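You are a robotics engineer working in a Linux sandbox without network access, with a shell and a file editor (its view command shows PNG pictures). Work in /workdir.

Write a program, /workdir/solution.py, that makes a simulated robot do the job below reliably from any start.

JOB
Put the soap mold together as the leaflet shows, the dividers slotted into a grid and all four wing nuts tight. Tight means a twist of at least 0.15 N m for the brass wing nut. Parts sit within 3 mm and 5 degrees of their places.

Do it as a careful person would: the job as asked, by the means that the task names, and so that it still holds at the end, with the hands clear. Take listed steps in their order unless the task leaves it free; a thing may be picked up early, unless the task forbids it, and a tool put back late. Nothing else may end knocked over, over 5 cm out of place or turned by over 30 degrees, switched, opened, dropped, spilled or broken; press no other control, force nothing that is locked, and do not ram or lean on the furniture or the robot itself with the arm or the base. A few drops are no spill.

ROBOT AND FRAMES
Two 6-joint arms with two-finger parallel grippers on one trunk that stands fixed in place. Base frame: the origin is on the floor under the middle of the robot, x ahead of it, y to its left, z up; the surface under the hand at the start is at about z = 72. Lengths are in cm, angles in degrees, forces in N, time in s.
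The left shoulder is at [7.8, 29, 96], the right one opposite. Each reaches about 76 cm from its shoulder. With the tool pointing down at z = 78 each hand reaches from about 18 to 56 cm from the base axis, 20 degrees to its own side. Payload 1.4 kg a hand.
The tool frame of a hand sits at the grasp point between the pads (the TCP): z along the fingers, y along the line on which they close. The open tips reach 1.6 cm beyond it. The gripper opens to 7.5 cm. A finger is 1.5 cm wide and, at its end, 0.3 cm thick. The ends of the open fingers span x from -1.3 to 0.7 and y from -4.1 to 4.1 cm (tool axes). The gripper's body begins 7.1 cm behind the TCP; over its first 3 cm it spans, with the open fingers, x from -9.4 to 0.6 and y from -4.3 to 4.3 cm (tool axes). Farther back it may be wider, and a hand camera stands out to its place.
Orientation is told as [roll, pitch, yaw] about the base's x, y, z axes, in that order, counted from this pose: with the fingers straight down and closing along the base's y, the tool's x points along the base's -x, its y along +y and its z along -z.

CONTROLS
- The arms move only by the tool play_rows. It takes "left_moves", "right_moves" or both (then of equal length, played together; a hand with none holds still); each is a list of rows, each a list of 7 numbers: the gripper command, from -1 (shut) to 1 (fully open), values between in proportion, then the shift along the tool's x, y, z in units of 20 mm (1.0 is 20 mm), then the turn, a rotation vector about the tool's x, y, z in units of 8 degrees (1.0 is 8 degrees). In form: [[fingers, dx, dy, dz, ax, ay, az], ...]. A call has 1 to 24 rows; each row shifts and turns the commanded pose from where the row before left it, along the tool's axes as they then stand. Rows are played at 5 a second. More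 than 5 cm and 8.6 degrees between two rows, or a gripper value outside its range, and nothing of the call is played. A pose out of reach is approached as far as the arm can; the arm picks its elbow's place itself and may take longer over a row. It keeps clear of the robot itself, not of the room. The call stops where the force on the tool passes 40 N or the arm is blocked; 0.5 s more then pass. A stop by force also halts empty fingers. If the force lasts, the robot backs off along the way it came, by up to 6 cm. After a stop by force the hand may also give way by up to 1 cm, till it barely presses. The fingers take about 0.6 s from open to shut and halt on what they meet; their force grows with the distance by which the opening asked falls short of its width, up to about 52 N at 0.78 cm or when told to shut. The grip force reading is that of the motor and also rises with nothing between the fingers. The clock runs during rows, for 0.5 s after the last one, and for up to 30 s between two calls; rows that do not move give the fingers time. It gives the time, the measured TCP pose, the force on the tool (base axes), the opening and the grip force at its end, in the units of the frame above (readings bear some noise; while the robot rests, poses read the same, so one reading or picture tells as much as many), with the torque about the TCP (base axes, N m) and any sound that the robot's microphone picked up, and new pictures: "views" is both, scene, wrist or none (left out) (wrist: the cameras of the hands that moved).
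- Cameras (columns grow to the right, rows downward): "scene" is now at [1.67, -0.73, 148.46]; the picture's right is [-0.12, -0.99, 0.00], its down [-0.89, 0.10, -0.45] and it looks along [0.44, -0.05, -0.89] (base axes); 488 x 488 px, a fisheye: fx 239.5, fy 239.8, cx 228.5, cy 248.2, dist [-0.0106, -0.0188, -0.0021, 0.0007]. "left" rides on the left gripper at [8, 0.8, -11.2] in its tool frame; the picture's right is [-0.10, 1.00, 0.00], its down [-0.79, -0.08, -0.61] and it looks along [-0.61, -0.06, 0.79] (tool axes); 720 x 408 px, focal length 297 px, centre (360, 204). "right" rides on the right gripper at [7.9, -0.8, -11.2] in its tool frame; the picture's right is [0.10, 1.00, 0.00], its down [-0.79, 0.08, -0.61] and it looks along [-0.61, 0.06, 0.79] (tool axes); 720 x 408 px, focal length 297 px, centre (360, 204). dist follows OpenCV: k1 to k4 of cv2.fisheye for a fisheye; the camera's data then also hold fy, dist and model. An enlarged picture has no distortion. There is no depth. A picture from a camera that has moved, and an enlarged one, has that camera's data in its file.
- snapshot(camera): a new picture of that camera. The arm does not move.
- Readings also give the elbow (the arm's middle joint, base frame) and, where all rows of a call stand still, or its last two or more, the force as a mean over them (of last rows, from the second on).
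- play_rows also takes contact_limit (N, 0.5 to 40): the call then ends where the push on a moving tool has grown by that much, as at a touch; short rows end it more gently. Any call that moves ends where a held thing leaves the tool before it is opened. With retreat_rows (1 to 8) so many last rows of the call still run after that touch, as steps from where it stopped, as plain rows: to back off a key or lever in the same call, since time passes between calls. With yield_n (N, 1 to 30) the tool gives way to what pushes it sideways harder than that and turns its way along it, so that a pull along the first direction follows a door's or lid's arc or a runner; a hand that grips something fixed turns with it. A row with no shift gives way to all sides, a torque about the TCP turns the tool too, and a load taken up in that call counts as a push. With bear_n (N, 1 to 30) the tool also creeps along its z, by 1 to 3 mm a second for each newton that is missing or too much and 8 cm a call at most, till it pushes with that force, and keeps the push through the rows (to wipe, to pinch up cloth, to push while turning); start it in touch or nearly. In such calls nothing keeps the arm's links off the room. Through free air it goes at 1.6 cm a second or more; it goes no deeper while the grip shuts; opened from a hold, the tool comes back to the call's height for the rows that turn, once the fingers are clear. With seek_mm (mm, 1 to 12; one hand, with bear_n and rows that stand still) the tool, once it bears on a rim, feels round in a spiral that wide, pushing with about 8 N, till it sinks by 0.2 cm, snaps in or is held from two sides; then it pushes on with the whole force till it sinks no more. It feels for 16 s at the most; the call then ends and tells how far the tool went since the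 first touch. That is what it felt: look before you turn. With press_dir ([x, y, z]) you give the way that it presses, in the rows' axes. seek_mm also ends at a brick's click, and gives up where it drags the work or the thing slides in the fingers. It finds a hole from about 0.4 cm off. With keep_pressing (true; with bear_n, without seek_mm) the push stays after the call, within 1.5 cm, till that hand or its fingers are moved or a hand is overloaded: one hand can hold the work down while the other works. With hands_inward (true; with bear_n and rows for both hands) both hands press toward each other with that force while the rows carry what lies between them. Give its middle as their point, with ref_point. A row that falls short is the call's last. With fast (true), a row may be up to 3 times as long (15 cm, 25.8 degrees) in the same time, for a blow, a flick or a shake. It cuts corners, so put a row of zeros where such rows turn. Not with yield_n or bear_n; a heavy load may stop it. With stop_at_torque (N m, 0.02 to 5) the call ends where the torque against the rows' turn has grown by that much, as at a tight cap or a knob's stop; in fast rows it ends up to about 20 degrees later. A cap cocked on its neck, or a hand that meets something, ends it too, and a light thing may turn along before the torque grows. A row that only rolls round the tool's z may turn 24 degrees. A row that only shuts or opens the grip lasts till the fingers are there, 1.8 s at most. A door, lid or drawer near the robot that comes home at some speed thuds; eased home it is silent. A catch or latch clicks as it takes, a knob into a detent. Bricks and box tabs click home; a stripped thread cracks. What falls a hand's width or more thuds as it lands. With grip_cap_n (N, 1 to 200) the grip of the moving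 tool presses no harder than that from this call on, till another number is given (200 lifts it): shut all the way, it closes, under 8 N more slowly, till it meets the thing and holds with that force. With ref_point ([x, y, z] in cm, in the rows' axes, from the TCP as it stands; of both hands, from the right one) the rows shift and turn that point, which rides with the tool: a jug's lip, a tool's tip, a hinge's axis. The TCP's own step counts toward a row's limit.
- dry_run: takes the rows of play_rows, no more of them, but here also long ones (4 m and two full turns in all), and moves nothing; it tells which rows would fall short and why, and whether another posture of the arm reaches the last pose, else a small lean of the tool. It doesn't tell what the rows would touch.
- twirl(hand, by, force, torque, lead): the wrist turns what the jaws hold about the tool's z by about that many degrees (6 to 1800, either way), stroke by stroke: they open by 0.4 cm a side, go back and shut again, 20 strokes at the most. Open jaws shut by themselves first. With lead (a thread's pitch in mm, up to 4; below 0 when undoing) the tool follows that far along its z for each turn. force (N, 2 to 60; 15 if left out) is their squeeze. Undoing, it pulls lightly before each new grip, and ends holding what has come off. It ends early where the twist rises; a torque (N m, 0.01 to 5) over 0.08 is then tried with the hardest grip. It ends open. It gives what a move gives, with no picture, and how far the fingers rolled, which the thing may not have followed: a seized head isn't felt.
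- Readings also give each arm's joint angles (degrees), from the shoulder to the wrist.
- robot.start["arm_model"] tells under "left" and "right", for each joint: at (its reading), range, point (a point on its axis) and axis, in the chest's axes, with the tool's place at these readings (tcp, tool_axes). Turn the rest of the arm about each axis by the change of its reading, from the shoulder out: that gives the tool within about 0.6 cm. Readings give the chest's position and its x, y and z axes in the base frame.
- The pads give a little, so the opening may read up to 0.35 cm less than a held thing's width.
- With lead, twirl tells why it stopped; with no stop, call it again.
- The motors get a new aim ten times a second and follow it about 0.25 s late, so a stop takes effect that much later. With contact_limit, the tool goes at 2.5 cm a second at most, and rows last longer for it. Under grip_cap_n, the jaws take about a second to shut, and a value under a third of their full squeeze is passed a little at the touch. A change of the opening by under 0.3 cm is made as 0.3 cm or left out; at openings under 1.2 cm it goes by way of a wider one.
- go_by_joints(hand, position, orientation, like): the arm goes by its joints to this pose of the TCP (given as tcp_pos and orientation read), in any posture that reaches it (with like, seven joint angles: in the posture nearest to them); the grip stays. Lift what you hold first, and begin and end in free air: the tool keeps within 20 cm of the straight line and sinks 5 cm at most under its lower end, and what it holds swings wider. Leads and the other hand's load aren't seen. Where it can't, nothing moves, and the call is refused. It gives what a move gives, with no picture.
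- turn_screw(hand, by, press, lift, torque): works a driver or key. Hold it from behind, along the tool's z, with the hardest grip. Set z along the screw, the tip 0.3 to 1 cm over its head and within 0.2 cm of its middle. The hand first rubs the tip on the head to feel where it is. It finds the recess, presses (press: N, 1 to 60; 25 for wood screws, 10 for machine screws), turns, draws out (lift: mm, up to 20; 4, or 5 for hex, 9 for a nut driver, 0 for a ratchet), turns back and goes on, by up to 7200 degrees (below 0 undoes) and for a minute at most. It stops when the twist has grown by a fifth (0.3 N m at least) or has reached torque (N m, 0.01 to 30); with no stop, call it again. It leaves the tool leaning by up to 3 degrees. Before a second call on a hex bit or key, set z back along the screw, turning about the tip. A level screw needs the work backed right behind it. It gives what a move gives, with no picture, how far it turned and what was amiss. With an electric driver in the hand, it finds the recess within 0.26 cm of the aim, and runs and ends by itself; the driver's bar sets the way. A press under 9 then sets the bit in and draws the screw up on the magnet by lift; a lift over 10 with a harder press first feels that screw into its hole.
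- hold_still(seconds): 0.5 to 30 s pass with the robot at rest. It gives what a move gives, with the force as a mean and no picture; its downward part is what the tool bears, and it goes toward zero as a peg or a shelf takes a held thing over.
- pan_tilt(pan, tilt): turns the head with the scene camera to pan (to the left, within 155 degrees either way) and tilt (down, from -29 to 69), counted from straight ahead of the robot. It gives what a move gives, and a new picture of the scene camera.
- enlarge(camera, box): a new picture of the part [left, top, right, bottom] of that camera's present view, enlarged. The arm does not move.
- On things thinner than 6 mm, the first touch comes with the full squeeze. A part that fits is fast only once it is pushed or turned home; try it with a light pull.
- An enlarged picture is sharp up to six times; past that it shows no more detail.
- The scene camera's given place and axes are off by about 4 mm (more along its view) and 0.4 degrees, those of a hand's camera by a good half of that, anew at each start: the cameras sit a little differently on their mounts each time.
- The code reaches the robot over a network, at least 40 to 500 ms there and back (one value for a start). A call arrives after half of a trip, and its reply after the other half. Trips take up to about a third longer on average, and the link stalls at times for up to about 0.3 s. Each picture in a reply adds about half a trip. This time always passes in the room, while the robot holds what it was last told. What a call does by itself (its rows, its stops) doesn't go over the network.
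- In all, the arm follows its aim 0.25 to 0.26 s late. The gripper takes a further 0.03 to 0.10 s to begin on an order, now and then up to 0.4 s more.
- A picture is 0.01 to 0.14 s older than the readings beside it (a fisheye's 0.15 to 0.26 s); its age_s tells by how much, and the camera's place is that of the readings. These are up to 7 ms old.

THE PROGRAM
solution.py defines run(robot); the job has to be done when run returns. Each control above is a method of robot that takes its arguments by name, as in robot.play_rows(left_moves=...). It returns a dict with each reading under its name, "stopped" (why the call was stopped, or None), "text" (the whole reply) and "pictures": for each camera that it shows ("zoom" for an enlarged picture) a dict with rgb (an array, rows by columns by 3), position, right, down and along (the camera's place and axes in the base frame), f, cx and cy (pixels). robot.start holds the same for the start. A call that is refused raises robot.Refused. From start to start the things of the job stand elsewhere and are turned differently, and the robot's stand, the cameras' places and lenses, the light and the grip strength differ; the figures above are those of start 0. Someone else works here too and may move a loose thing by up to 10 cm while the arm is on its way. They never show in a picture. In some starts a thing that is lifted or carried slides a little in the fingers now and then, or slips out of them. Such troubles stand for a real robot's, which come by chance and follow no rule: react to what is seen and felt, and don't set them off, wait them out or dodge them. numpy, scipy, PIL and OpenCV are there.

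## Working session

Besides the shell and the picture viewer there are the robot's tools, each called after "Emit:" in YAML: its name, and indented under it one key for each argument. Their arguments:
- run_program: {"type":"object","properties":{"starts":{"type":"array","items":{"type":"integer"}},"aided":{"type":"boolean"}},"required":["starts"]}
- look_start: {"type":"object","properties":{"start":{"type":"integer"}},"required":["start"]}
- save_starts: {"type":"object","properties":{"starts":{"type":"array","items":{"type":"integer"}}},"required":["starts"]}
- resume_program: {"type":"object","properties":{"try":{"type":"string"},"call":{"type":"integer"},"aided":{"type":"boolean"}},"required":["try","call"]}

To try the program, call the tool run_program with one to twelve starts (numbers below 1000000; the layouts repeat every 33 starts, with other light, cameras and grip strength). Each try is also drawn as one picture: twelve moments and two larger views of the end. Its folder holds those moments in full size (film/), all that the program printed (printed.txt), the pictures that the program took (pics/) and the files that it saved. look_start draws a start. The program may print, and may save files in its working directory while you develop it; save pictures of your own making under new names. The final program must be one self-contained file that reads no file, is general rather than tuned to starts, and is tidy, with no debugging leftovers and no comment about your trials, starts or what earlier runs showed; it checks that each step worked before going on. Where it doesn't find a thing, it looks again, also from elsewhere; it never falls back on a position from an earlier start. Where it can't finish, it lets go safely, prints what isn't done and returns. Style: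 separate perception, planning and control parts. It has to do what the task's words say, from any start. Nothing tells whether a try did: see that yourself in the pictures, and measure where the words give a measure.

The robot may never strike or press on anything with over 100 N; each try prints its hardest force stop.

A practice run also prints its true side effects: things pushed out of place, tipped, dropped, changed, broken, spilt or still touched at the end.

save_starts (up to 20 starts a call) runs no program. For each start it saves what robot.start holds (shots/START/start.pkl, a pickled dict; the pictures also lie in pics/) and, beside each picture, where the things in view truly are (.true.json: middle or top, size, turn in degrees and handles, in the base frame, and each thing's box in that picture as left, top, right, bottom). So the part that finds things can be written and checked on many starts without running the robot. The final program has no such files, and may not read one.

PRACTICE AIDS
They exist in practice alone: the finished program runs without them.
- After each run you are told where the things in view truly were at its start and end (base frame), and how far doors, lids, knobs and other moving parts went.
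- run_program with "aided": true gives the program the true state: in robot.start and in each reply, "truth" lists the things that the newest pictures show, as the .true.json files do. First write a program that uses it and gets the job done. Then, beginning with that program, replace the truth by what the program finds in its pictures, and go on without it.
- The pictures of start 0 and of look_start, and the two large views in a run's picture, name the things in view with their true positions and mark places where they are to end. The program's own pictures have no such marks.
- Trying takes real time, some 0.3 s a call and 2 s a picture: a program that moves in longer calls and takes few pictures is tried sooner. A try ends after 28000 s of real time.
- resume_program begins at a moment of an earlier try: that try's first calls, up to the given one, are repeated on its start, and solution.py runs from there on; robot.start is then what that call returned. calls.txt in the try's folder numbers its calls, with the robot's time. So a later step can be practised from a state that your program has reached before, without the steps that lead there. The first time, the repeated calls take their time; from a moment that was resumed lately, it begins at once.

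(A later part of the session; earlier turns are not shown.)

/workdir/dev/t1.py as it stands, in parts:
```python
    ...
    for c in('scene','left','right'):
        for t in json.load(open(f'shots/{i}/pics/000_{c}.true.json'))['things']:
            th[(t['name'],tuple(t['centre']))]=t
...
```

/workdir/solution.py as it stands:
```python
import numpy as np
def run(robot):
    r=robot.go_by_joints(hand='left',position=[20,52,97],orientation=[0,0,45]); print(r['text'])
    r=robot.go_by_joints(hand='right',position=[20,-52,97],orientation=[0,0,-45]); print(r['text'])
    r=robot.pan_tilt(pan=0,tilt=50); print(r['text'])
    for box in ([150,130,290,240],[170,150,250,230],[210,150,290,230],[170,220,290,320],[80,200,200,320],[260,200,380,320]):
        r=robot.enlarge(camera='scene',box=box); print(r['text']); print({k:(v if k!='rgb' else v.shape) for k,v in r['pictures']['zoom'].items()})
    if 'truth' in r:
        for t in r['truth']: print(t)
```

Emit:
run_program:
  starts: [0]
  aided: true

```text
start 0: the program ran to its end; ended at 7 s after 9 calls; force stops 0; side effects: none; picture: runs/004_start0/film.png
truly, at the start (base frame, cm): long mold wall middle [49.6, 15.8, 74.5], turned 1.0 degrees; short mold wall middle [59.3, -30.0, 74.5], turned -83.0 degrees; dark clamp bar middle [38.5, -48.8, 72.6], turned -29.0 degrees; long mold wall middle [59.3, 23.2, 74.5], turned -4.0 degrees; short mold wall middle [68.0, -28.6, 74.5], turned -96.0 degrees; dark clamp bar middle [56.3, 46.7, 72.6], turned 139.0 degrees; long white divider middle [49.4, 33.7, 75.0], turned 2.0 degrees; long white divider middle [49.5, 29.5, 75.0], turned 2.0 degrees; short green divider middle [45.6, -20.9, 75.0], turned 5.0 degrees; short green divider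 middle [46.0, -25.1, 75.0], turned 5.0 degrees; short green divider middle [46.4, -29.3, 75.0], turned 5.0 degrees; short green divider middle [46.8, -33.5, 75.0], turned 5.0 degrees; brass wing nut middle [40.3, -7.5, 72.7], turned 163.0 degrees; brass wing nut middle [35.6, -20.3, 72.7], turned -95.0 degrees; brass wing nut middle [36.9, 5.0, 72.7], turned 28.0 degrees; brass wing nut middle [39.4, -38.6, 72.7], turned 1.0 degrees
truly, at the end (base frame, cm): long mold wall middle [49.6, 15.8, 74.5], turned 1.0 degrees; short mold wall middle [59.3, -30.0, 74.5], turned -83.0 degrees; dark clamp bar middle [38.5, -48.8, 72.6], turned -29.0 degrees; long mold wall middle [59.3, 23.2, 74.5], turned -4.0 degrees; short mold wall middle [68.0, -28.6, 74.5], turned -96.0 degrees; dark clamp bar middle [56.3, 46.7, 72.6], turned 139.0 degrees; long white divider middle [49.4, 33.7, 75.0], turned 2.0 degrees; long white divider middle [49.5, 29.5, 75.0], turned 2.0 degrees; short green divider middle [45.6, -20.9, 75.0], turned 5.0 degrees; short green divider middle [46.0, -25.1, 75.0], turned 5.0 degrees; short green divider middle [46.4, -29.3, 75.0], turned 5.0 degrees; short green divider middle [46.8, -33.5, 75.0], turned 5.0 degrees; brass wing nut middle [40.3, -7.5, 72.7], turned 163.0 degrees; brass wing nut middle [35.6, -20.3, 72.7], turned -95.0 degrees; brass wing nut middle [36.9, 5.0, 72.7], turned 28.0 degrees; brass wing nut middle [39.4, -38.6, 72.7], turned 1.0 degrees
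cy of its own
{'position': array([ 3.1700e+00, -1.0000e-02,  1.5011e+02]), 'right': array([-9.e-04, -1.e+00,  0.e+00]), 'down': array([-7.669e-01,  7.000e-04, -6.417e-01]), 'along': array([ 6.417e-01, -6.000e-04, -7.669e-01]), 'f': 762.6, 'cx': -101.3, 'cy': 195.9, 'age_s': 0.227, 'rgb': (488, 488, 3)}
{'name': 'long mold wall', 'centre': [49.6, 15.8, 74.5], 'size': [26.8, 2.2, 5.0], 'yaw': 1.0, 'tilt': 0, 'foot_top_z': [72.0, 77.0]}
{'name': 'short mold wall', 'centre': [59.3, -30.0, 74.5], 'size': [15.3, 1.4, 5.0], 'yaw': -83.0, 'tilt': 0, 'foot_top_z': [72.0, 77.0]}
{'name': 'dark clamp bar', 'centre': [38.5, -48.8, 72.6], 'size': [19.8, 2.0, 1.2], 'yaw': -29.0, 'tilt': 0, 'foot_top_z': [72.0, 73.2]}
{'name': 'long mold wall', 'centre': [59.3, 23.2, 74.5], 'size': [26.8, 2.2, 5.0], 'yaw': -4.0, 'tilt': 0, 'foot_top_z': [72.0, 77.0]}
{'name': 'short mold wall', 'centre': [68.0, -28.6, 74.5], 'size': [15.3, 1.4, 5.0], 'yaw': -96.0, 'tilt': 0, 'foot_top_z': [72.0, 77.0]}
{'name': 'dark clamp bar', 'centre': [56.3, 46.7, 72.6], 'size': [19.8, 2.0, 1.2], 'yaw': 139.0, 'tilt': 0, 'foot_top_z': [72.0, 73.2]}
{'name': 'long white divider', 'centre': [49.4, 33.7, 75.0], 'size': [21.8, 0.4, 4.4], 'yaw': 2.0, 'tilt': 0, 'foot_top_z': [72.8, 77.2]}
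{'name': 'long white divider', 'centre': [49.5, 29.5, 75.0], 'size': [21.8, 0.4, 4.4], 'yaw': 2.0, 'tilt': 0, 'foot_top_z': [72.8, 77.2]}
{'name': 'short green divider', 'centre': [45.6, -20.9, 75.0], 'size': [14.2, 0.4, 4.4], 'yaw': 5.0, 'tilt': 0, 'foot_top_z': [72.8, 77.2]}
{'name': 'short green divider', 'centre': [46.0, -25.1, 75.0], 'size': [14.2, 0.4, 4.4], 'yaw': 5.0, 'tilt': 0, 'foot_top_z': [72.8, 77.2]}
{'name': 'short green divider', 'centre': [46.4, -29.3, 75.0], 'size': [14.2, 0.4, 4.4], 'yaw': 5.0, 'tilt': 0, 'foot_top_z': [72.8, 77.2]}
{'name': 'short green divider', 'centre': [46.8, -33.5, 75.0], 'size': [14.2, 0.4, 4.4], 'yaw': 5.0, 'tilt': 0, 'foot_top_z': [72.8, 77.2]}
{'name': 'brass wing nut', 'centre': [40.3, -7.5, 72.7], 'size': [3.4, 1.5, 1.9], 'yaw': 163.0, 'tilt': 90, 'foot_top_z': [72.0, 73.5]}
{'name': 'brass wing nut', 'centre': [35.6, -20.3, 72.7], 'size': [3.4, 1.5, 1.9], 'yaw': -95.0, 'tilt': 90, 'foot_top_z': [72.0, 73.5]}
{'name': 'brass wing nut', 'centre': [36.9, 5.0, 72.7], 'size': [3.4, 1.5, 1.9], 'yaw': 28.0, 'tilt': 90, 'foot_top_z': [72.0, 73.5]}
{'name': 'brass wing nut', 'centre': [39.4, -38.6, 72.7], 'size': [3.4, 1.5, 1.9], 'yaw': 1.0, 'tilt': 90, 'foot_top_z': [72.0, 73.5]}
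```

```bash
cd /workdir; ls -R runs/004_start0; head -60 runs/004_start0/printed.txt; cat runs/004_start0/calls.txt
```

```text
runs/004_start0:
calls.txt
film
film.png
pics
printed.txt
solution.py

runs/004_start0/film:
00_0s.png
01_0s.png
02_0s.png
03_5s.png
04_5s.png
05_5s.png
06_5s.png
07_5s.png
08_5s.png
09_7s.png
10_7s.png
11_7s.png

runs/004_start0/pics:
000_left.json
000_left.png
000_right.json
000_right.png
000_scene.json
000_scene.png
003_scene.json
003_scene.png
004_zoom.json
004_zoom.png
005_zoom.json
005_zoom.png
006_zoom.json
006_zoom.png
007_zoom.json
007_zoom.png
008_zoom.json
008_zoom.png
009_zoom.json
009_zoom.png
time: 1.8
left_tcp_pos: [20.2, 52.25, 96.84]
left_orientation: [0.4, -0.3, 45.2]
left_ft_force: [1.8, 2.7, 0.5]
left_ft_torque: [0.01, -0.01, 0.07]
left_grip_width: 7.5
left_gripper_force: 0.1
left_joint angles: [-55.5, 7.3, 0.0, 99.4, 72.9, 90.4, -10.3]
left_elbow: [8.99, 34.39, 122.21]
right_tcp_pos: [31.13, -11.83, 98.8]
right_orientation: [0.5, -0.1, 0.1]
right_ft_force: [-0.6, 0.1, 0.0]
right_ft_torque: [-0.01, 0.01, 0.01]
right_grip_width: 7.5
right_gripper_force: 0.0
right_joint angles: [31.4, 16.2, 0.0, 84.2, 79.3, 89.6, 31.3]
right_elbow: [14.02, -25.12, 121.42]
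chest position: [0.0, -0.0, 96.0]
chest axes: [[1.0, 0.0002, 0.0], [-0.0002, 1.0, 0.0], [0.0, 0.0, 1.0]]
head pan, tilt: [-6.6, 63.4]
time: 3.7
left_tcp_pos: [20.19, 52.2, 96.84]
left_orientation: [0.4, -0.2, 45.2]
left_ft_force: [2.3, 3.0, 1.0]
left_ft_torque: [0.06, 0.01, 0.07]
left_grip_width: 7.5
left_gripper_force: 0.0
left_joint angles: [-55.5, 7.3, 0.0, 99.4, 73.0, 90.4, -10.3]
left_elbow: [8.99, 34.39, 122.21]
right_tcp_pos: [20.13, -52.18, 96.86]
right_orientation: [-0.4, 0.1, -45.1]
right_ft_force: [1.6, -2.1, 0.0]
right_ft_torque: [-0.04, -0.02, -0.07]
right_grip_width: 7.5
right_gripper_force: 0.1
right_joint angles: [-55.5, 7.4, 0.0, 99.3, 73.3, 90.4, -10.4]
right_elbow: [9.1, -34.51, 122.2]
chest position: [-0.01, -0.0, 96.0]
chest axes: [[1.0, -0.0002, 0.0], [0.0002, 1.0, 0.0], [0.0, 0.0, 1.0]]
head pan, tilt: [-6.6, 63.4]
time: 5.1
left_tcp_pos: [20.18, 52.2, 96.84]
left_orientation: [0.4, -0.2, 45.2]
left_ft_force: [2.2, 2.6, 0.9]
left_ft_torque: [-0.01, -0.01, 0.03]
left_grip_width: 7.5
left_gripper_force: 0.0
left_joint angles: [-55.5, 7.3, 0.0, 99.4, 73.0, 90.4, -10.3]
left_elbow: [8.99, 34.39, 122.21]
right_tcp_pos: [20.13, -52.17, 96.86]
right_orientation: [-0.4, 0.1, -45.1]
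right_ft_force: [3.0, -1.9, 0.7]
right_ft_torque: [0.01, 0.0, -0.03]
right_grip_width: 7.5
right_gripper_force: 0.1
right_joint angles: [-55.5, 7.4, 0.0, 99.3, 73.3, 90.4, -10.4]
right_elbow: [9.1, -34.51, 122.2]
chest position: [0.0, -0.0, 96.0]
chest axes: [[1.0, 0.0, 0.0], [0.0, 1.0, 0.0], [0.0, 0.0, 1.0]]
head pan, tilt: [-0.1, 50.1]
1 1.8 s go_by_joints
2 3.7 s go_by_joints
3 5.1 s pan_tilt
4 5.4 s enlarge
5 5.8 s enlarge
6 6.1 s enlarge
7 6.4 s enlarge
8 6.7 s enlarge
9 7.0 s enlarge
```

View /workdir/runs/004_start0/film.png

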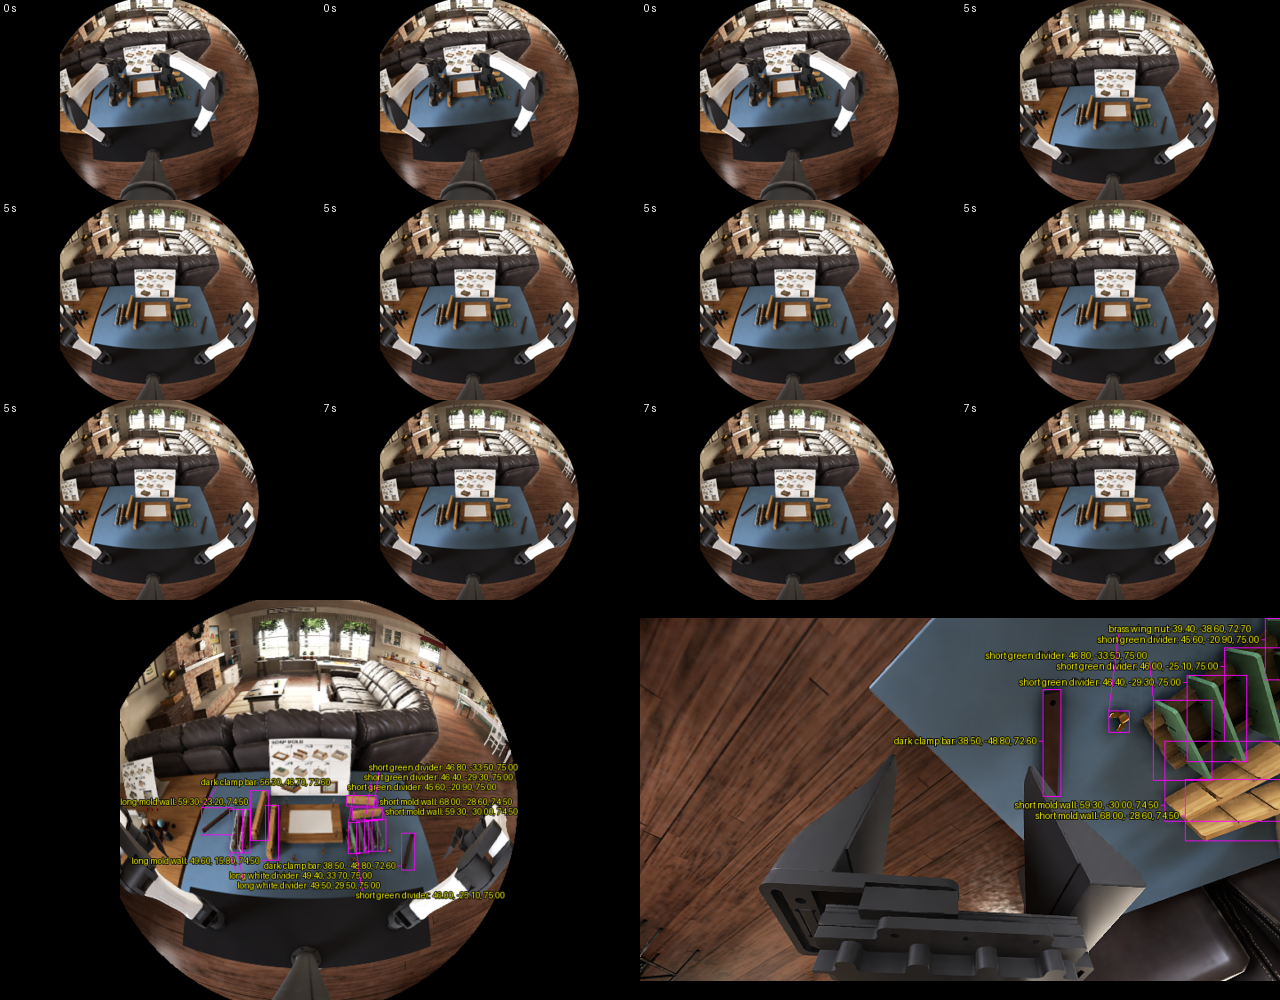

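```bash
cd /workdir; cat > dev/mont.py <<'EOF'
import sys,cv2,numpy as np
def mont(files,out,cols,scale=1.0):
    ims=[cv2.imread(f) if isinstance(f,str) else f for f in files]
    ims=[cv2.resize(i,None,fx=scale,fy=scale,interpolation=cv2.INTER_CUBIC if scale>1 else cv2.INTER_AREA) for i in ims]
    h=max(i.shape[0] for i in ims);w=max(i.shape[1] for i in ims)
    rows=(len(ims)+cols-1)//cols
    M=np.zeros((rows*h,cols*w,3),np.uint8)
    for k,i in enumerate(ims):
        M[k//cols*h:k//cols*h+i.shape[0],k%cols*w:k%cols*w+i.shape[1]]=i
        if isinstance(files[k],str): cv2.putText(M,files[k].split('/')[-1][:-4],(k%cols*w+3,k//cols*h+14),0,0.45,(0,255,255),1)
    cv2.imwrite(out,M)
if __name__=='__main__':
    mont(sys.argv[4:],sys.argv[1],int(sys.argv[2]),float(sys.argv[3]))
EOF
python3 dev/mont.py /tmp/m.png 2 1.5 runs/004_start0/pics/00[5-7]_zoom.png runs/004_start0/pics/004_zoom.png
```

```text
(no output)
```

View /tmp/m.png

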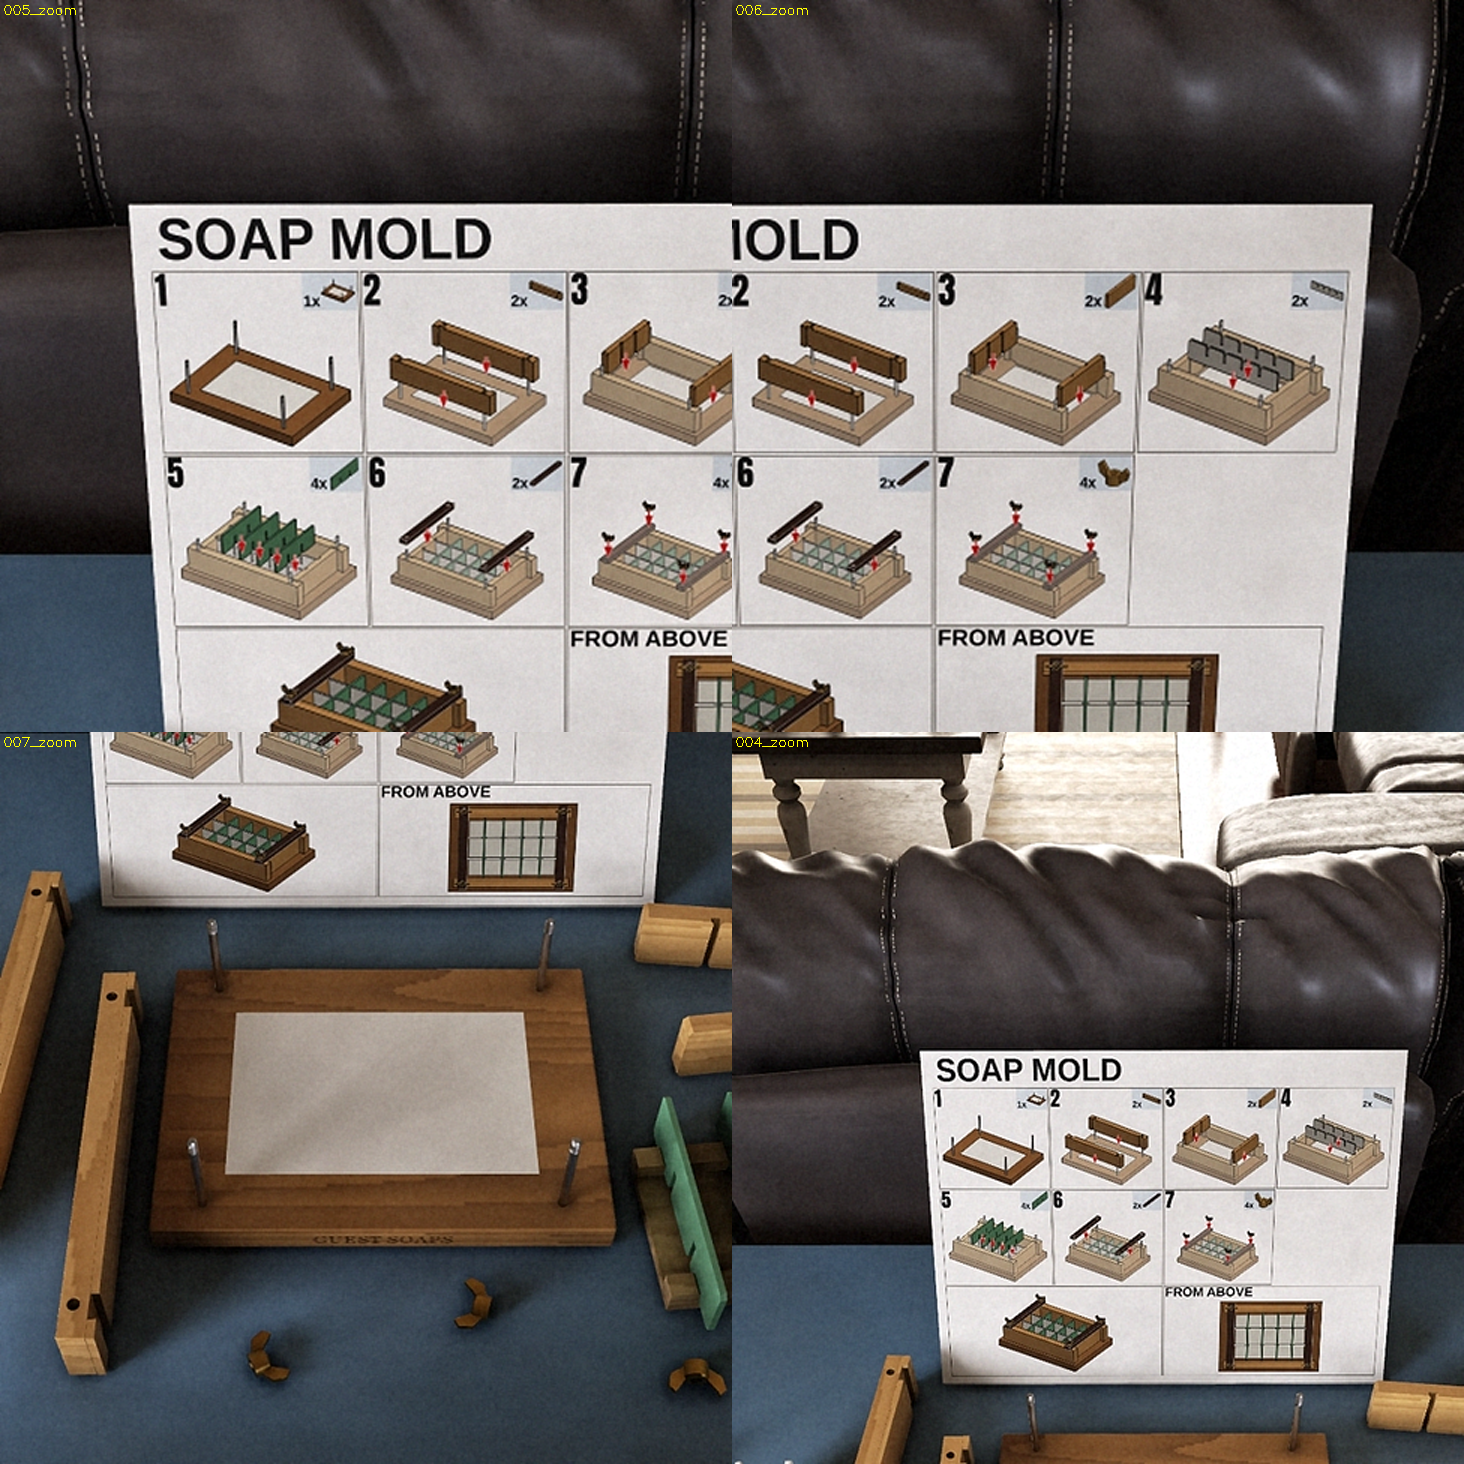

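```bash
cd /workdir; python3 dev/mont.py /tmp/m.png 2 1.5 runs/004_start0/pics/00[89]_zoom.png; python3 - <<'EOF'
import json,cv2,numpy as np
ims=[]
col={'long mold wall':(0,140,255),'short mold wall':(0,200,255),'dark clamp bar':(60,60,120),'long white divider':(200,200,200),'short green divider':(0,200,0),'brass wing nut':(255,0,255)}
for i in range(20):
    th={}
    for c in('scene','left','right'):
        for t in json.load(open(f'shots/{i}/pics/000_{c}.true.json'))['things']:
            th[(t['name'],tuple(t['centre']))]=t
    S=2.6
    im=np.zeros((int(85*S),int(150*S),3),np.uint8)+30
    P=lambda x,y:(int((75-y)*S),int((95-x)*S))
    for sy in(30,-30):
        cv2.circle(im,P(6,sy),int(49*S),(90,90,90),1);cv2.circle(im,P(6,sy),int(61*S),(60,60,60),1)
    for t in th.values():
        a=np.radians(t['yaw']);u=np.array([np.cos(a),np.sin(a)]);v=np.array([-u[1],u[0]]);c=np.array(t['centre'][:2])
        pts=[P(*(c+u*t['size'][0]/2*p+v*t['size'][1]/2*q)) for p,q in((1,1),(1,-1),(-1,-1),(-1,1))]
        cv2.polylines(im,[np.array(pts)],True,col.get(t['name'],(255,255,0)),1)
    cv2.putText(im,str(i),(5,15),0,0.5,(255,255,255));cv2.rectangle(im,(0,0),im.shape[1::-1],(255,255,255))
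    ims.append(im)
cv2.imwrite('/tmp/lay.png',np.vstack([np.hstack(ims[k:k+4]) for k in range(0,20,4)]))
EOF
```

```text
(no output)
```

View /tmp/m.png

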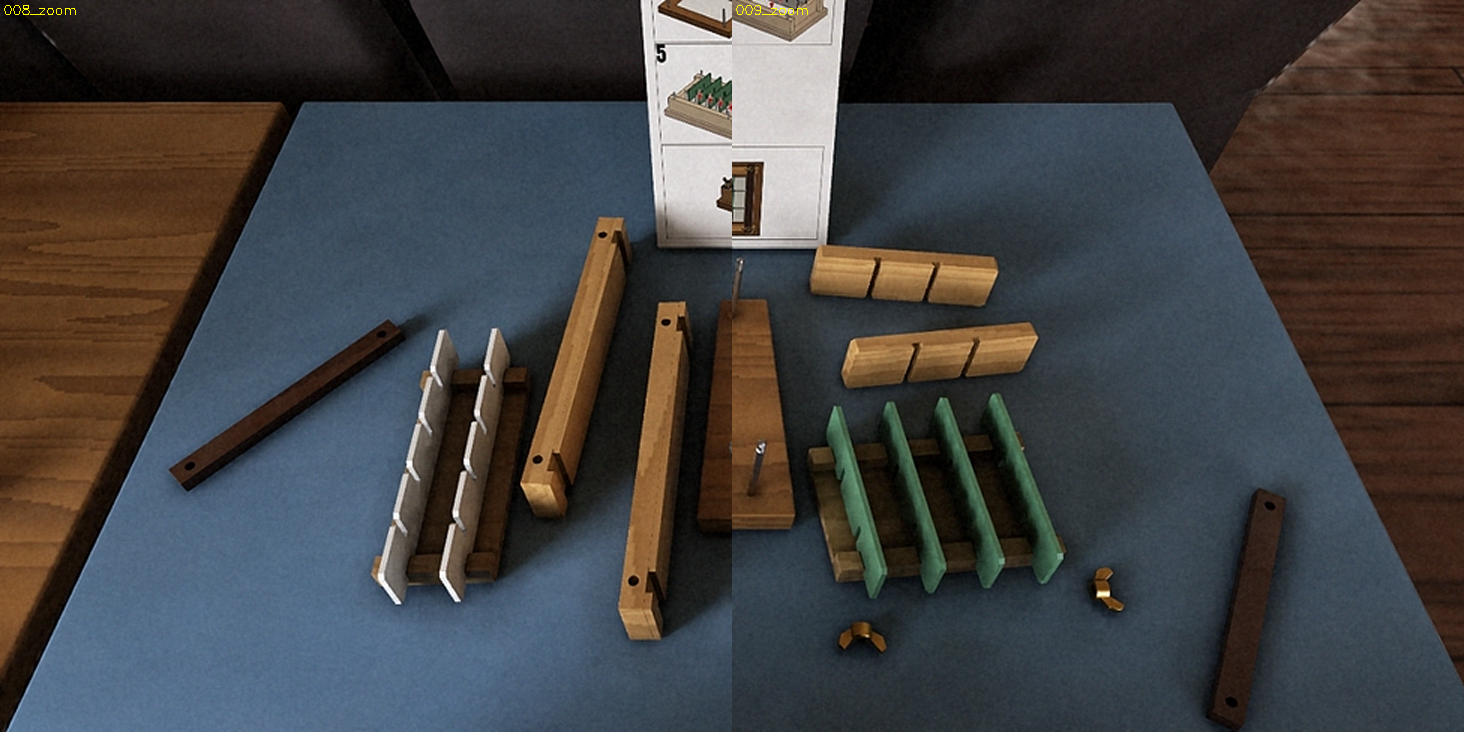

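View /tmp/lay.png

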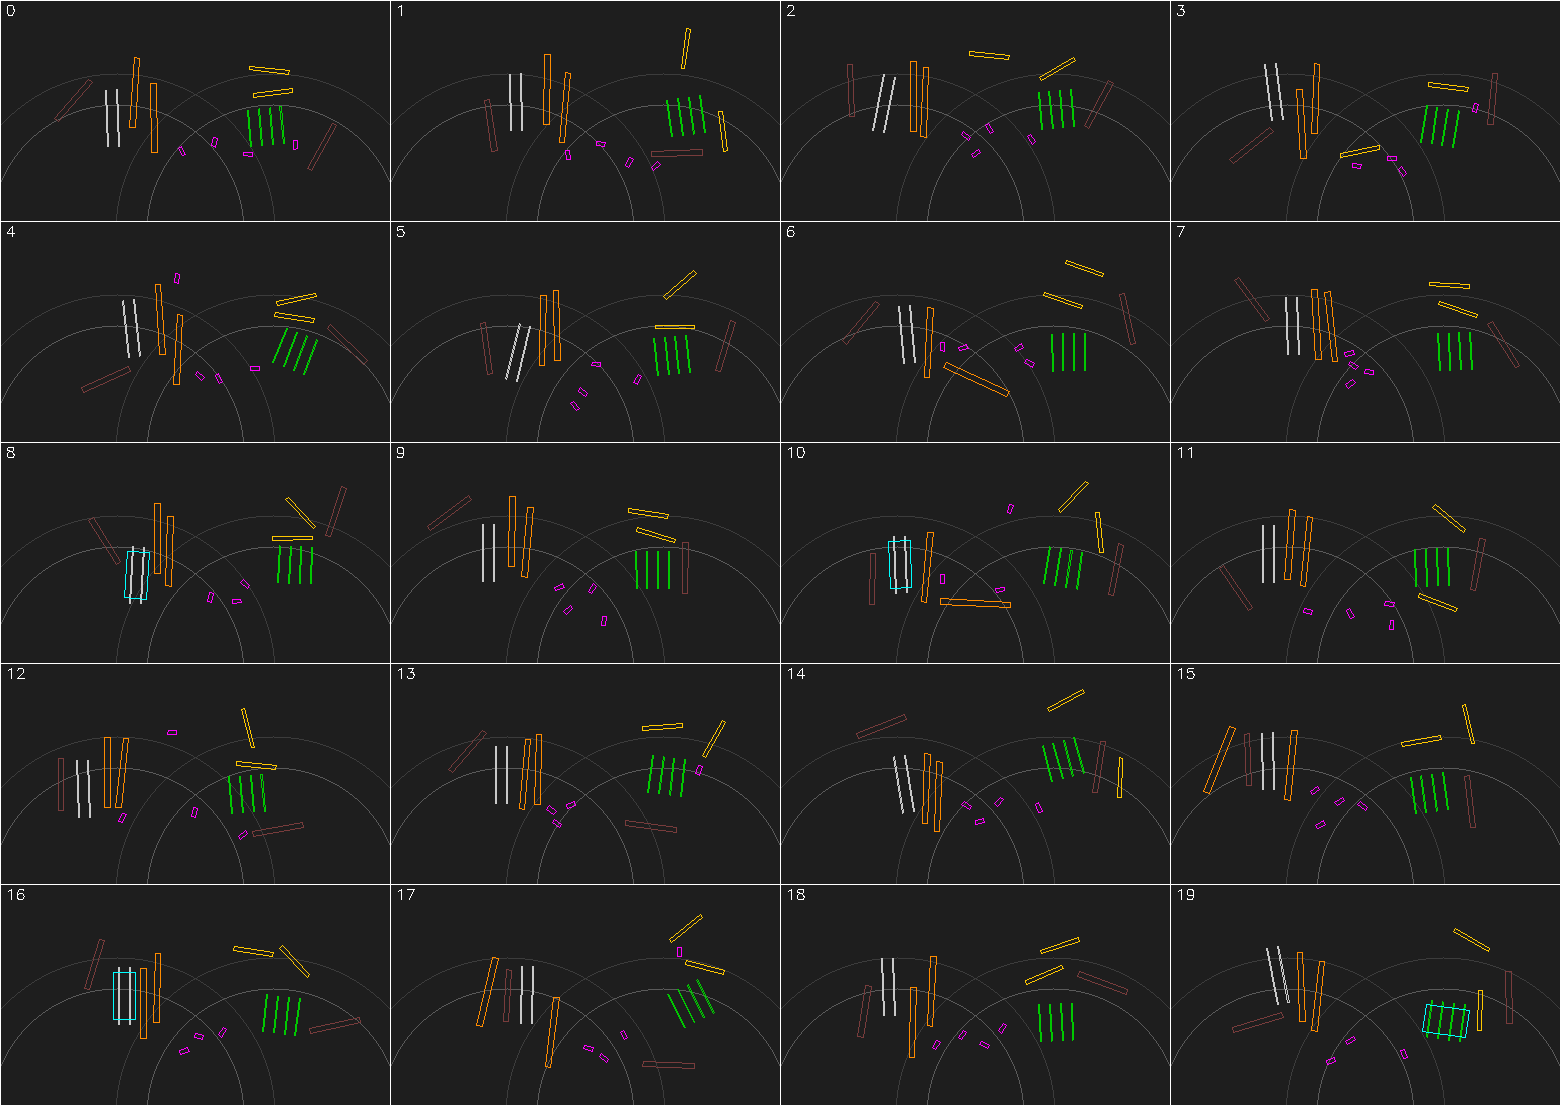

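```bash
cd /workdir; cat > dev/t2.py <<'EOF'
import json,numpy as np
c=json.load(open('runs/004_start0/pics/007_zoom.json'));print(c)
def bp(u,v,z):
    u=u/1.5;v=(v-732)/1.5
    d=np.array(c['along'])+np.array(c['right'])*(u-c['cx'])/c['f']+np.array(c['down'])*(v-c['cy'])/c['f']
    p=np.array(c['position']);return (p+d*(z-p[2])/d[2]).round(2)
for n,u,v,z in [('sheet',236,1012,74),('sheet',524,1012,74),('sheet',539,1174,74),('sheet',226,1173,74),('top',176,969,74),('top',582,969,74),('top',616,1229,74),('top',150,1228,74),('bot',152,1245,72),('bot',613,1246,72),('stud',221,990,74),('stud',541,990,74),('stud',200,1203,74),('stud',564,1203,74),('tip',212,922,82),('tip',550,922,82),('tip',192,1141,82),('tip',576,1141,82),('hole',111,996,77),('hole',73,1304,77),('leaf',103,906,72),('leaf',655,906,72)]:
    print(n,bp(u,v,z))
EOF
python3 dev/t2.py; grep -E "start|short mold|clamp" dev/t1.txt | awk '{printf "%s ", $0} /start/{print ""}' | sed 's/\[15.3, 1.4, 5.0\]//g; s/\[19.8, 2.0, 1.2\]//g; s/short mold wall/S/g; s/dark clamp bar/B/g; s/, 7[24].[56]//g; s/  */ /g'
```

```text
{'position': [3.17, -0.01, 150.11], 'right': [-0.0009, -1.0, 0.0], 'down': [-0.7669, 0.0007, -0.6417], 'along': [0.6417, -0.0006, -0.7669], 'f': 921.9, 'cx': 237.6, 'cy': 153.5, 'age_s': 0.223}
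sheet [62.34  8.32 74.  ]
sheet [ 62.32 -11.74  74.  ]
sheet [ 49.28 -11.67  74.  ]
sheet [49.37  8.25 74.  ]
top [66.24 12.83 74.  ]
top [ 66.21 -16.19  74.  ]
top [ 45.35 -16.09  74.  ]
top [45.44 12.71 74.  ]
bot [45.35 12.81 72.  ]
bot [ 45.26 -16.18  72.  ]
stud [64.31  9.49 74.  ]
stud [ 64.29 -13.1   74.  ]
stud [47.2   9.75 74.  ]
stud [ 47.18 -13.06  74.  ]
tip [63.62  9.44 82.  ]
tip [ 63.6  -12.81  82.  ]
tip [46.66  9.48 82.  ]
tip [ 46.64 -12.78  82.  ]
hole [61.39 16.51 77.  ]
hole [38.9  16.15 77.  ]
leaf [74.14 19.25 72.  ]
leaf [ 74.1  -22.84  72.  ]
start 0 
 B [38.5, -48.8] -29.0 0 B [56.3, 46.7] 139.0 0 S [59.3, -30.0] -83.0 0 S [68.0, -28.6] -96.0 0 start 1 
 B [36.0, -35.4] 92.0 0 B [46.7, 36.2] -172.0 0 S [44.5, -53.0] 7.0 0 S [76.3, -38.8] -8.0 0 start 2 
 B [54.8, -47.6] 151.0 0 B [60.2, 47.8] -178.0 0 S [68.4, -31.7] 120.0 0 S [73.7, -5.5] 84.0 0 start 3 
 B [39.0, 43.7] 129.0 0 B [56.9, -49.1] -5.0 0 S [36.7, 1.9] 102.0 0 S [61.6, -32.1] 83.0 0 start 4 
 B [34.0, 34.1] -66.0 0 B [47.5, -58.6] -135.0 0 S [57.9, -38.3] 81.0 0 S [64.9, -39.1] -78.0 0 start 5 
 B [45.9, 37.8] 8.0 0 B [46.8, -53.9] -17.0 0 S [54.3, -34.6] -90.0 0 S [70.5, -36.5] -49.0 0 start 6 
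 B [55.8, 43.9] -40.0 0 B [57.2, -58.6] -167.0 0 S [64.5, -33.9] -109.0 0 S [76.7, -42.1] -109.0 0 start 7 
 B [47.4, -53.3] 32.0 0 B [64.8, 43.5] -142.0 0 S [61.0, -35.8] -109.0 0 S [70.3, -32.6] -93.0 0 start 8 
 B [56.9, 34.7] 32.0 0 B [68.2, -54.2] -18.0 0 S [57.9, -37.4] -89.0 0 S [67.7, -40.7] 43.0 0 start 9 
 B [46.6, -38.5] 179.0 0 B [67.6, 52.2] -53.0 0 S [59.1, -27.2] 73.0 0 S [67.5, -24.3] 82.0 0 start 10 
 B [42.3, 39.3] 179.0 0 B [45.9, -54.2] -12.0 0 S [60.2, -47.9] 6.0 0 S [73.9, -37.8] 136.0 0 start 11 
 B [39.0, 49.6] 35.0 0 B [47.8, -43.3] -11.0 0 S [33.2, -28.0] -111.0 0 S [65.6, -32.4] -130.0 0 start 12 
 B [30.9, -31.9] 100.0 0 B [48.2, 51.4] -180.0 0 S [55.5, -23.6] -96.0 0 S [69.9, -20.4] 14.0 0 start 13 
 B [32.0, -25.4] -98.0 0 B [61.0, 45.2] -40.0 0 S [65.7, -49.6] 151.0 0 S [70.4, -29.8] -86.0 0 start 14 
 B [55.0, -47.6] -9.0 0 B [70.5, 35.9] 112.0 0 S [50.8, -55.9] 178.0 0 S [80.5, -34.9] 119.0 0 start 15 
 B [41.6, -40.3] -173.0 0 B [57.8, 45.1] 2.0 0 S [65.0, -21.8] -80.0 0 S [71.5, -39.8] 13.0 0 start 16 
 B [40.5, -53.9] -78.0 0 B [64.0, 38.5] -17.0 0 S [65.2, -38.4] 43.0 0 S [69.1, -22.5] -99.0 0 start 17 
 B [25.4, -32.2] 87.0 0 B [52.0, 29.8] -4.0 0 S [62.9, -46.1] -104.0 0 S [77.8, -38.8] 129.0 0 start 18 
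 B [45.9, 42.5] -9.0 0 B [56.9, -49.2] -111.0 0 S [60.1, -26.6] 113.0 0 S [71.3, -32.8] -72.0 0 start 19 
 B [41.7, 41.3] 106.0 0 B [51.4, -55.4] -179.0 0 S [46.3, -44.2] 179.0 0 S [73.5, -41.1] 60.0 0 
```

```bash
cd /workdir; cat > dev/explib.py <<'EOF'
import numpy as np, pickle, time
from scipy.spatial.transform import Rotation as Rot
R0=np.diag([-1.,1.,-1.])
def rpy2R(o): return Rot.from_euler('xyz',o,degrees=True).as_matrix()@R0
def R2rpy(R): return Rot.from_matrix(R@R0.T).as_euler('xyz',degrees=True)
class X:
    def __init__(s,robot):
        s.r=robot; s.last=robot.start; s.log=[]; s.g={'left':1.,'right':1.}; s.n=0
        s.log.append(('start',{},{k:v for k,v in robot.start.items() if k!='pictures'}))
    def call(s,name,**kw):
        r=getattr(s.r,name)(**kw)
        if name!='dry_run': s.n+=1
        if 'left_tcp_pos' in r: s.last=r
        s.log.append((name,kw,r)); return r
    def pose(s,h): return np.array(s.last[h+'_tcp_pos']),rpy2R(s.last[h+'_orientation'])
    def show(s,h,tag=''):
        r=s.last
        print(s.n,tag,'t',r['time'],'p',r[h+'_tcp_pos'],'o',r[h+'_orientation'],'F',r[h+'_ft_force'],'T',r[h+'_ft_torque'],'w',r[h+'_grip_width'],r[h+'_gripper_force'],'q',r[h+'_joint angles'],r['stopped'] or '')
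    def rows(s,h,p0,Ra,p1,Rb,step=2.5,ang=7):
        rv=Rot.from_matrix(Ra.T@Rb).as_rotvec()
        n=max(1,int(np.ceil(max(np.linalg.norm(p1-p0)/step,np.degrees(np.linalg.norm(rv))/ang))))
        out=[];R=Ra
        for i in range(n):
            out.append([s.g[h],*(R.T@(p1-p0)/n/2),*(np.degrees(rv)/n/8)])
            R=R@Rot.from_rotvec(rv/n).as_matrix()
        return [[float(v) for v in r] for r in out]
    def move(s,h,p,R=None,step=2.5,**kw):
        p0,Ra=s.pose(h)
        if R is None:R=Ra
        elif np.ndim(R)==1:R=rpy2R(R)
        rows=s.rows(h,p0,Ra,np.array(p,float),R,step)
        for i in range(0,len(rows),24):
            r=s.call('play_rows',**{h+'_moves':rows[i:i+24]},**kw)
            if r['stopped']:break
        return r
    def grip(s,h,g,**kw):
        s.g[h]=g
        return s.call('play_rows',**{h+'_moves':[[g,0,0,0,0,0,0]]*2},**kw)
    def save(s): pickle.dump(s.log,open('log.pkl','wb'))
EOF
cat > dev/e1.py <<'EOF'
def run(robot):
    x=X(robot); t0=time.time()
    x.call('go_by_joints',hand='right',position=[20,-52,97],orientation=[0,0,-45])
    h='left'
    x.move(h,[40,5,88],[0,0,0]);x.show(h,'move')
    for i in range(3):
        x.call('play_rows',left_moves=[[1,0,0,0,0,0,0]]);x.show(h,'zero')
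    for ax in range(3):
        for sg in (1,-1):
            for i in range(5):
                row=[1,0,0,0,0,0,0];row[1+ax]=0.05*sg
                x.call('play_rows',left_moves=[row]);x.show(h,f'ax{ax} {sg}')
    print('real',time.time()-t0)
    r=x.call('snapshot',camera='left');print(r['text']);print('real',time.time()-t0)
    print(r.get('truth'))
    x.call('pan_tilt',pan=0,tilt=55)
    x.call('enlarge',camera='scene',box=[150,180,270,300])
    x.call('snapshot',camera='right')
    x.move(h,[52,-1.7,86],[0,-25,0]);x.show(h,'move')
    x.call('snapshot',camera='left')
    x.move(h,[60,-1.7,86],[0,-35,0]);x.show(h,'move')
    x.call('snapshot',camera='left')
    x.grip(h,-1)
    x.call('snapshot',camera='left')
    x.move(h,[52,-1.7,86],[0,-25,0]);x.show(h,'move')
    x.move(h,[40,-1.7,86],[0,-10,0]);x.show(h,'move')
    x.move(h,[42.5,-1.7,75.2],[0,-10,0],step=1);x.show(h,'move')
    x.call('snapshot',camera='left')
    x.call('enlarge',camera='scene',box=[150,180,270,300])
    r=x.move(h,[47.5,-1.7,75.2],[0,-10,0],step=.3,contact_limit=25);x.show(h,'push');print(r['text'])
    x.call('snapshot',camera='left')
    x.call('enlarge',camera='scene',box=[150,180,270,300])
    x.move(h,[40,-1.7,86],[0,-10,0]);x.show(h,'move')
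    r=x.call('enlarge',camera='scene',box=[150,180,270,300])
    print('real',time.time()-t0)
    x.save()
EOF
cat dev/explib.py dev/e1.py > solution.py
```

```text
(no output)
```

Emit:
run_program:
  starts: [0]
  aided: true

```text
start 0: the program ran to its end; ended at 56 s after 55 calls; force stops 0; side effects: none; picture: runs/005_start0/film.png
truly, at the start (base frame, cm): long mold wall middle [49.6, 15.8, 74.5], turned 1.0 degrees; short mold wall middle [59.3, -30.0, 74.5], turned -83.0 degrees; dark clamp bar middle [38.5, -48.8, 72.6], turned -29.0 degrees; long mold wall middle [59.3, 23.2, 74.5], turned -4.0 degrees; short mold wall middle [68.0, -28.6, 74.5], turned -96.0 degrees; dark clamp bar middle [56.3, 46.7, 72.6], turned 139.0 degrees; long white divider middle [49.4, 33.7, 75.0], turned 2.0 degrees; long white divider middle [49.5, 29.5, 75.0], turned 2.0 degrees; short green divider middle [45.6, -20.9, 75.0], turned 5.0 degrees; short green divider middle [46.0, -25.1, 75.0], turned 5.0 degrees; short green divider middle [46.4, -29.3, 75.0], turned 5.0 degrees; short green divider middle [46.8, -33.5, 75.0], turned 5.0 degrees; brass wing nut middle [40.3, -7.5, 72.7], turned 163.0 degrees; brass wing nut middle [35.6, -20.3, 72.7], turned -95.0 degrees; brass wing nut middle [36.9, 5.0, 72.7], turned 28.0 degrees; brass wing nut middle [39.4, -38.6, 72.7], turned 1.0 degrees
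truly, at the end (base frame, cm): long mold wall middle [49.6, 15.8, 74.5], turned 1.0 degrees; short mold wall middle [59.3, -30.0, 74.5], turned -83.0 degrees; dark clamp bar middle [38.5, -48.8, 72.6], turned -29.0 degrees; long mold wall middle [59.3, 23.2, 74.5], turned -4.0 degrees; short mold wall middle [68.0, -28.6, 74.5], turned -96.0 degrees; dark clamp bar middle [56.3, 46.7, 72.6], turned 139.0 degrees; short green divider middle [45.6, -20.9, 75.0], turned 5.0 degrees; short green divider middle [46.0, -25.1, 75.0], turned 5.0 degrees; short green divider middle [46.4, -29.3, 75.0], turned 5.0 degrees; short green divider middle [46.8, -33.5, 75.0], turned 5.0 degrees; brass wing nut middle [40.3, -7.5, 72.7], turned 163.0 degrees; brass wing nut middle [36.9, 5.0, 72.7], turned 28.0 degrees; brass wing nut middle [39.4, -38.6, 72.7], turned 1.0 degrees; soap mold base middle [55.0, -2.0, 76.8], turned -90.0 degrees; wide divider holder middle [46.2, -27.2, 73.0], turned -85.0 degrees; soap mold leaflet middle [82.9, -2.0, 85.3], turned -90.0 degrees
aw': 5.0, 'tilt': 0, 'foot_top_z': [72.8, 77.2]}, {'name': 'brass wing nut', 'centre': [40.3, -7.5, 72.7], 'size': [3.4, 1.5, 1.9], 'yaw': 163.0, 'tilt': 90, 'foot_top_z': [72.0, 73.5]}, {'name': 'brass wing nut', 'centre': [35.6, -20.3, 72.7], 'size': [3.4, 1.5, 1.9], 'yaw': -95.0, 'tilt': 90, 'foot_top_z': [72.0, 73.5]}, {'name': 'brass wing nut', 'centre': [36.9, 5.0, 72.7], 'size': [3.4, 1.5, 1.9], 'yaw': 28.0, 'tilt': 90, 'foot_top_z': [72.0, 73.5]}, {'name': 'brass wing nut', 'centre': [39.4, -38.6, 72.7], 'size': [3.4, 1.5, 1.9], 'yaw': 1.0, 'tilt': 90, 'foot_top_z': [72.0, 73.5]}]
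40 move t 38.7 p [52.03, -1.62, 86.53] o [-0.2, -24.7, 0.5] F [-2.8, 2.6, 1.4] T [0.0, 0.06, -0.04] w 7.5 0.0 q [36.2, 64.3, 0.0, 32.8, 62.6, 104.3, 34.1] 
42 move t 40.3 p [54.24, -1.82, 84.58] o [0.9, -27.1, -0.6] F [1.1, -1.3, -0.7] T [0.0, 0.09, 0.03] w 7.5 0.1 q [35.7, 74.0, 0.0, 18.5, 65.4, 105.9, 32.1] 
46 move t 43.7 p [52.37, -1.29, 85.15] o [0.4, -25.2, 0.1] F [3.3, -2.3, -0.9] T [-0.01, -0.07, -0.04] w 0.0 40.0 q [36.0, 63.8, 0.0, 36.8, 58.8, 104.8, 33.5] 
47 move t 45.5 p [40.0, -1.44, 85.65] o [0.7, -9.3, -0.3] F [7.2, -5.4, -0.1] T [0.01, 0.02, -0.02] w 0.0 39.9 q [41.6, 48.7, 0.0, 62.6, 62.2, 96.6, 40.9] 
48 move t 48.3 p [42.1, -1.99, 76.32] o [-0.2, -10.2, 0.3] F [-1.3, -0.6, 0.2] T [0.07, 0.04, 0.08] w 0.0 39.7 q [40.4, 58.9, 0.0, 65.4, 47.8, 96.5, 40.3] 
51 push t 53.5 p [45.96, -2.23, 76.08] o [-0.5, -7.1, -0.9] F [-7.1, 3.3, 4.1] T [0.0, 0.16, 0.07] w 0.0 40.1 q [37.2, 73.2, 0.0, 37.7, 63.0, 93.8, 36.1] 
time: 53.5
left_tcp_pos: [45.96, -2.23, 76.08]
left_orientation: [-0.5, -7.1, -0.9]
left_ft_force: [-7.1, 3.3, 4.1]
left_ft_torque: [0.0, 0.16, 0.07]
left_grip_width: 0.0
left_gripper_force: 40.1
left_joint angles: [37.2, 73.2, 0.0, 37.7, 63.0, 93.8, 36.1]
left_elbow: [27.69, 13.51, 103.61]
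right_tcp_pos: [20.03, -52.16, 96.9]
right_orientation: [-0.1, 0.2, -45.2]
right_ft_force: [1.5, -0.2, 0.4]
right_ft_torque: [-0.03, -0.02, -0.04]
right_grip_width: 7.5
right_gripper_force: 0.1
right_joint angles: [-55.8, 7.4, 0.0, 99.3, 73.5, 90.2, -10.5]
right_elbow: [9.0, -34.51, 122.2]
left joints allow a turn about the tool's z of: [160.0, -80.0]
chest position: [-0.01, -0.0, 96.0]
chest axes: [[1.0, 0.0, 0.0001], [0.0, 1.0, 0.0], [-0.0001, 0.0, 1.0]]
head pan, tilt: [-0.1, 55.1]
54 move t 55.8 p [41.42, -1.38, 83.54] o [0.5, -12.2, 0.6] F [7.0, -5.6, -1.2] T [-0.05, -0.02, -0.06] w 0.0 40.0 q [41.1, 49.8, 0.0, 65.4, 56.0, 98.5, 41.0] 
real 51.480000495910645
```

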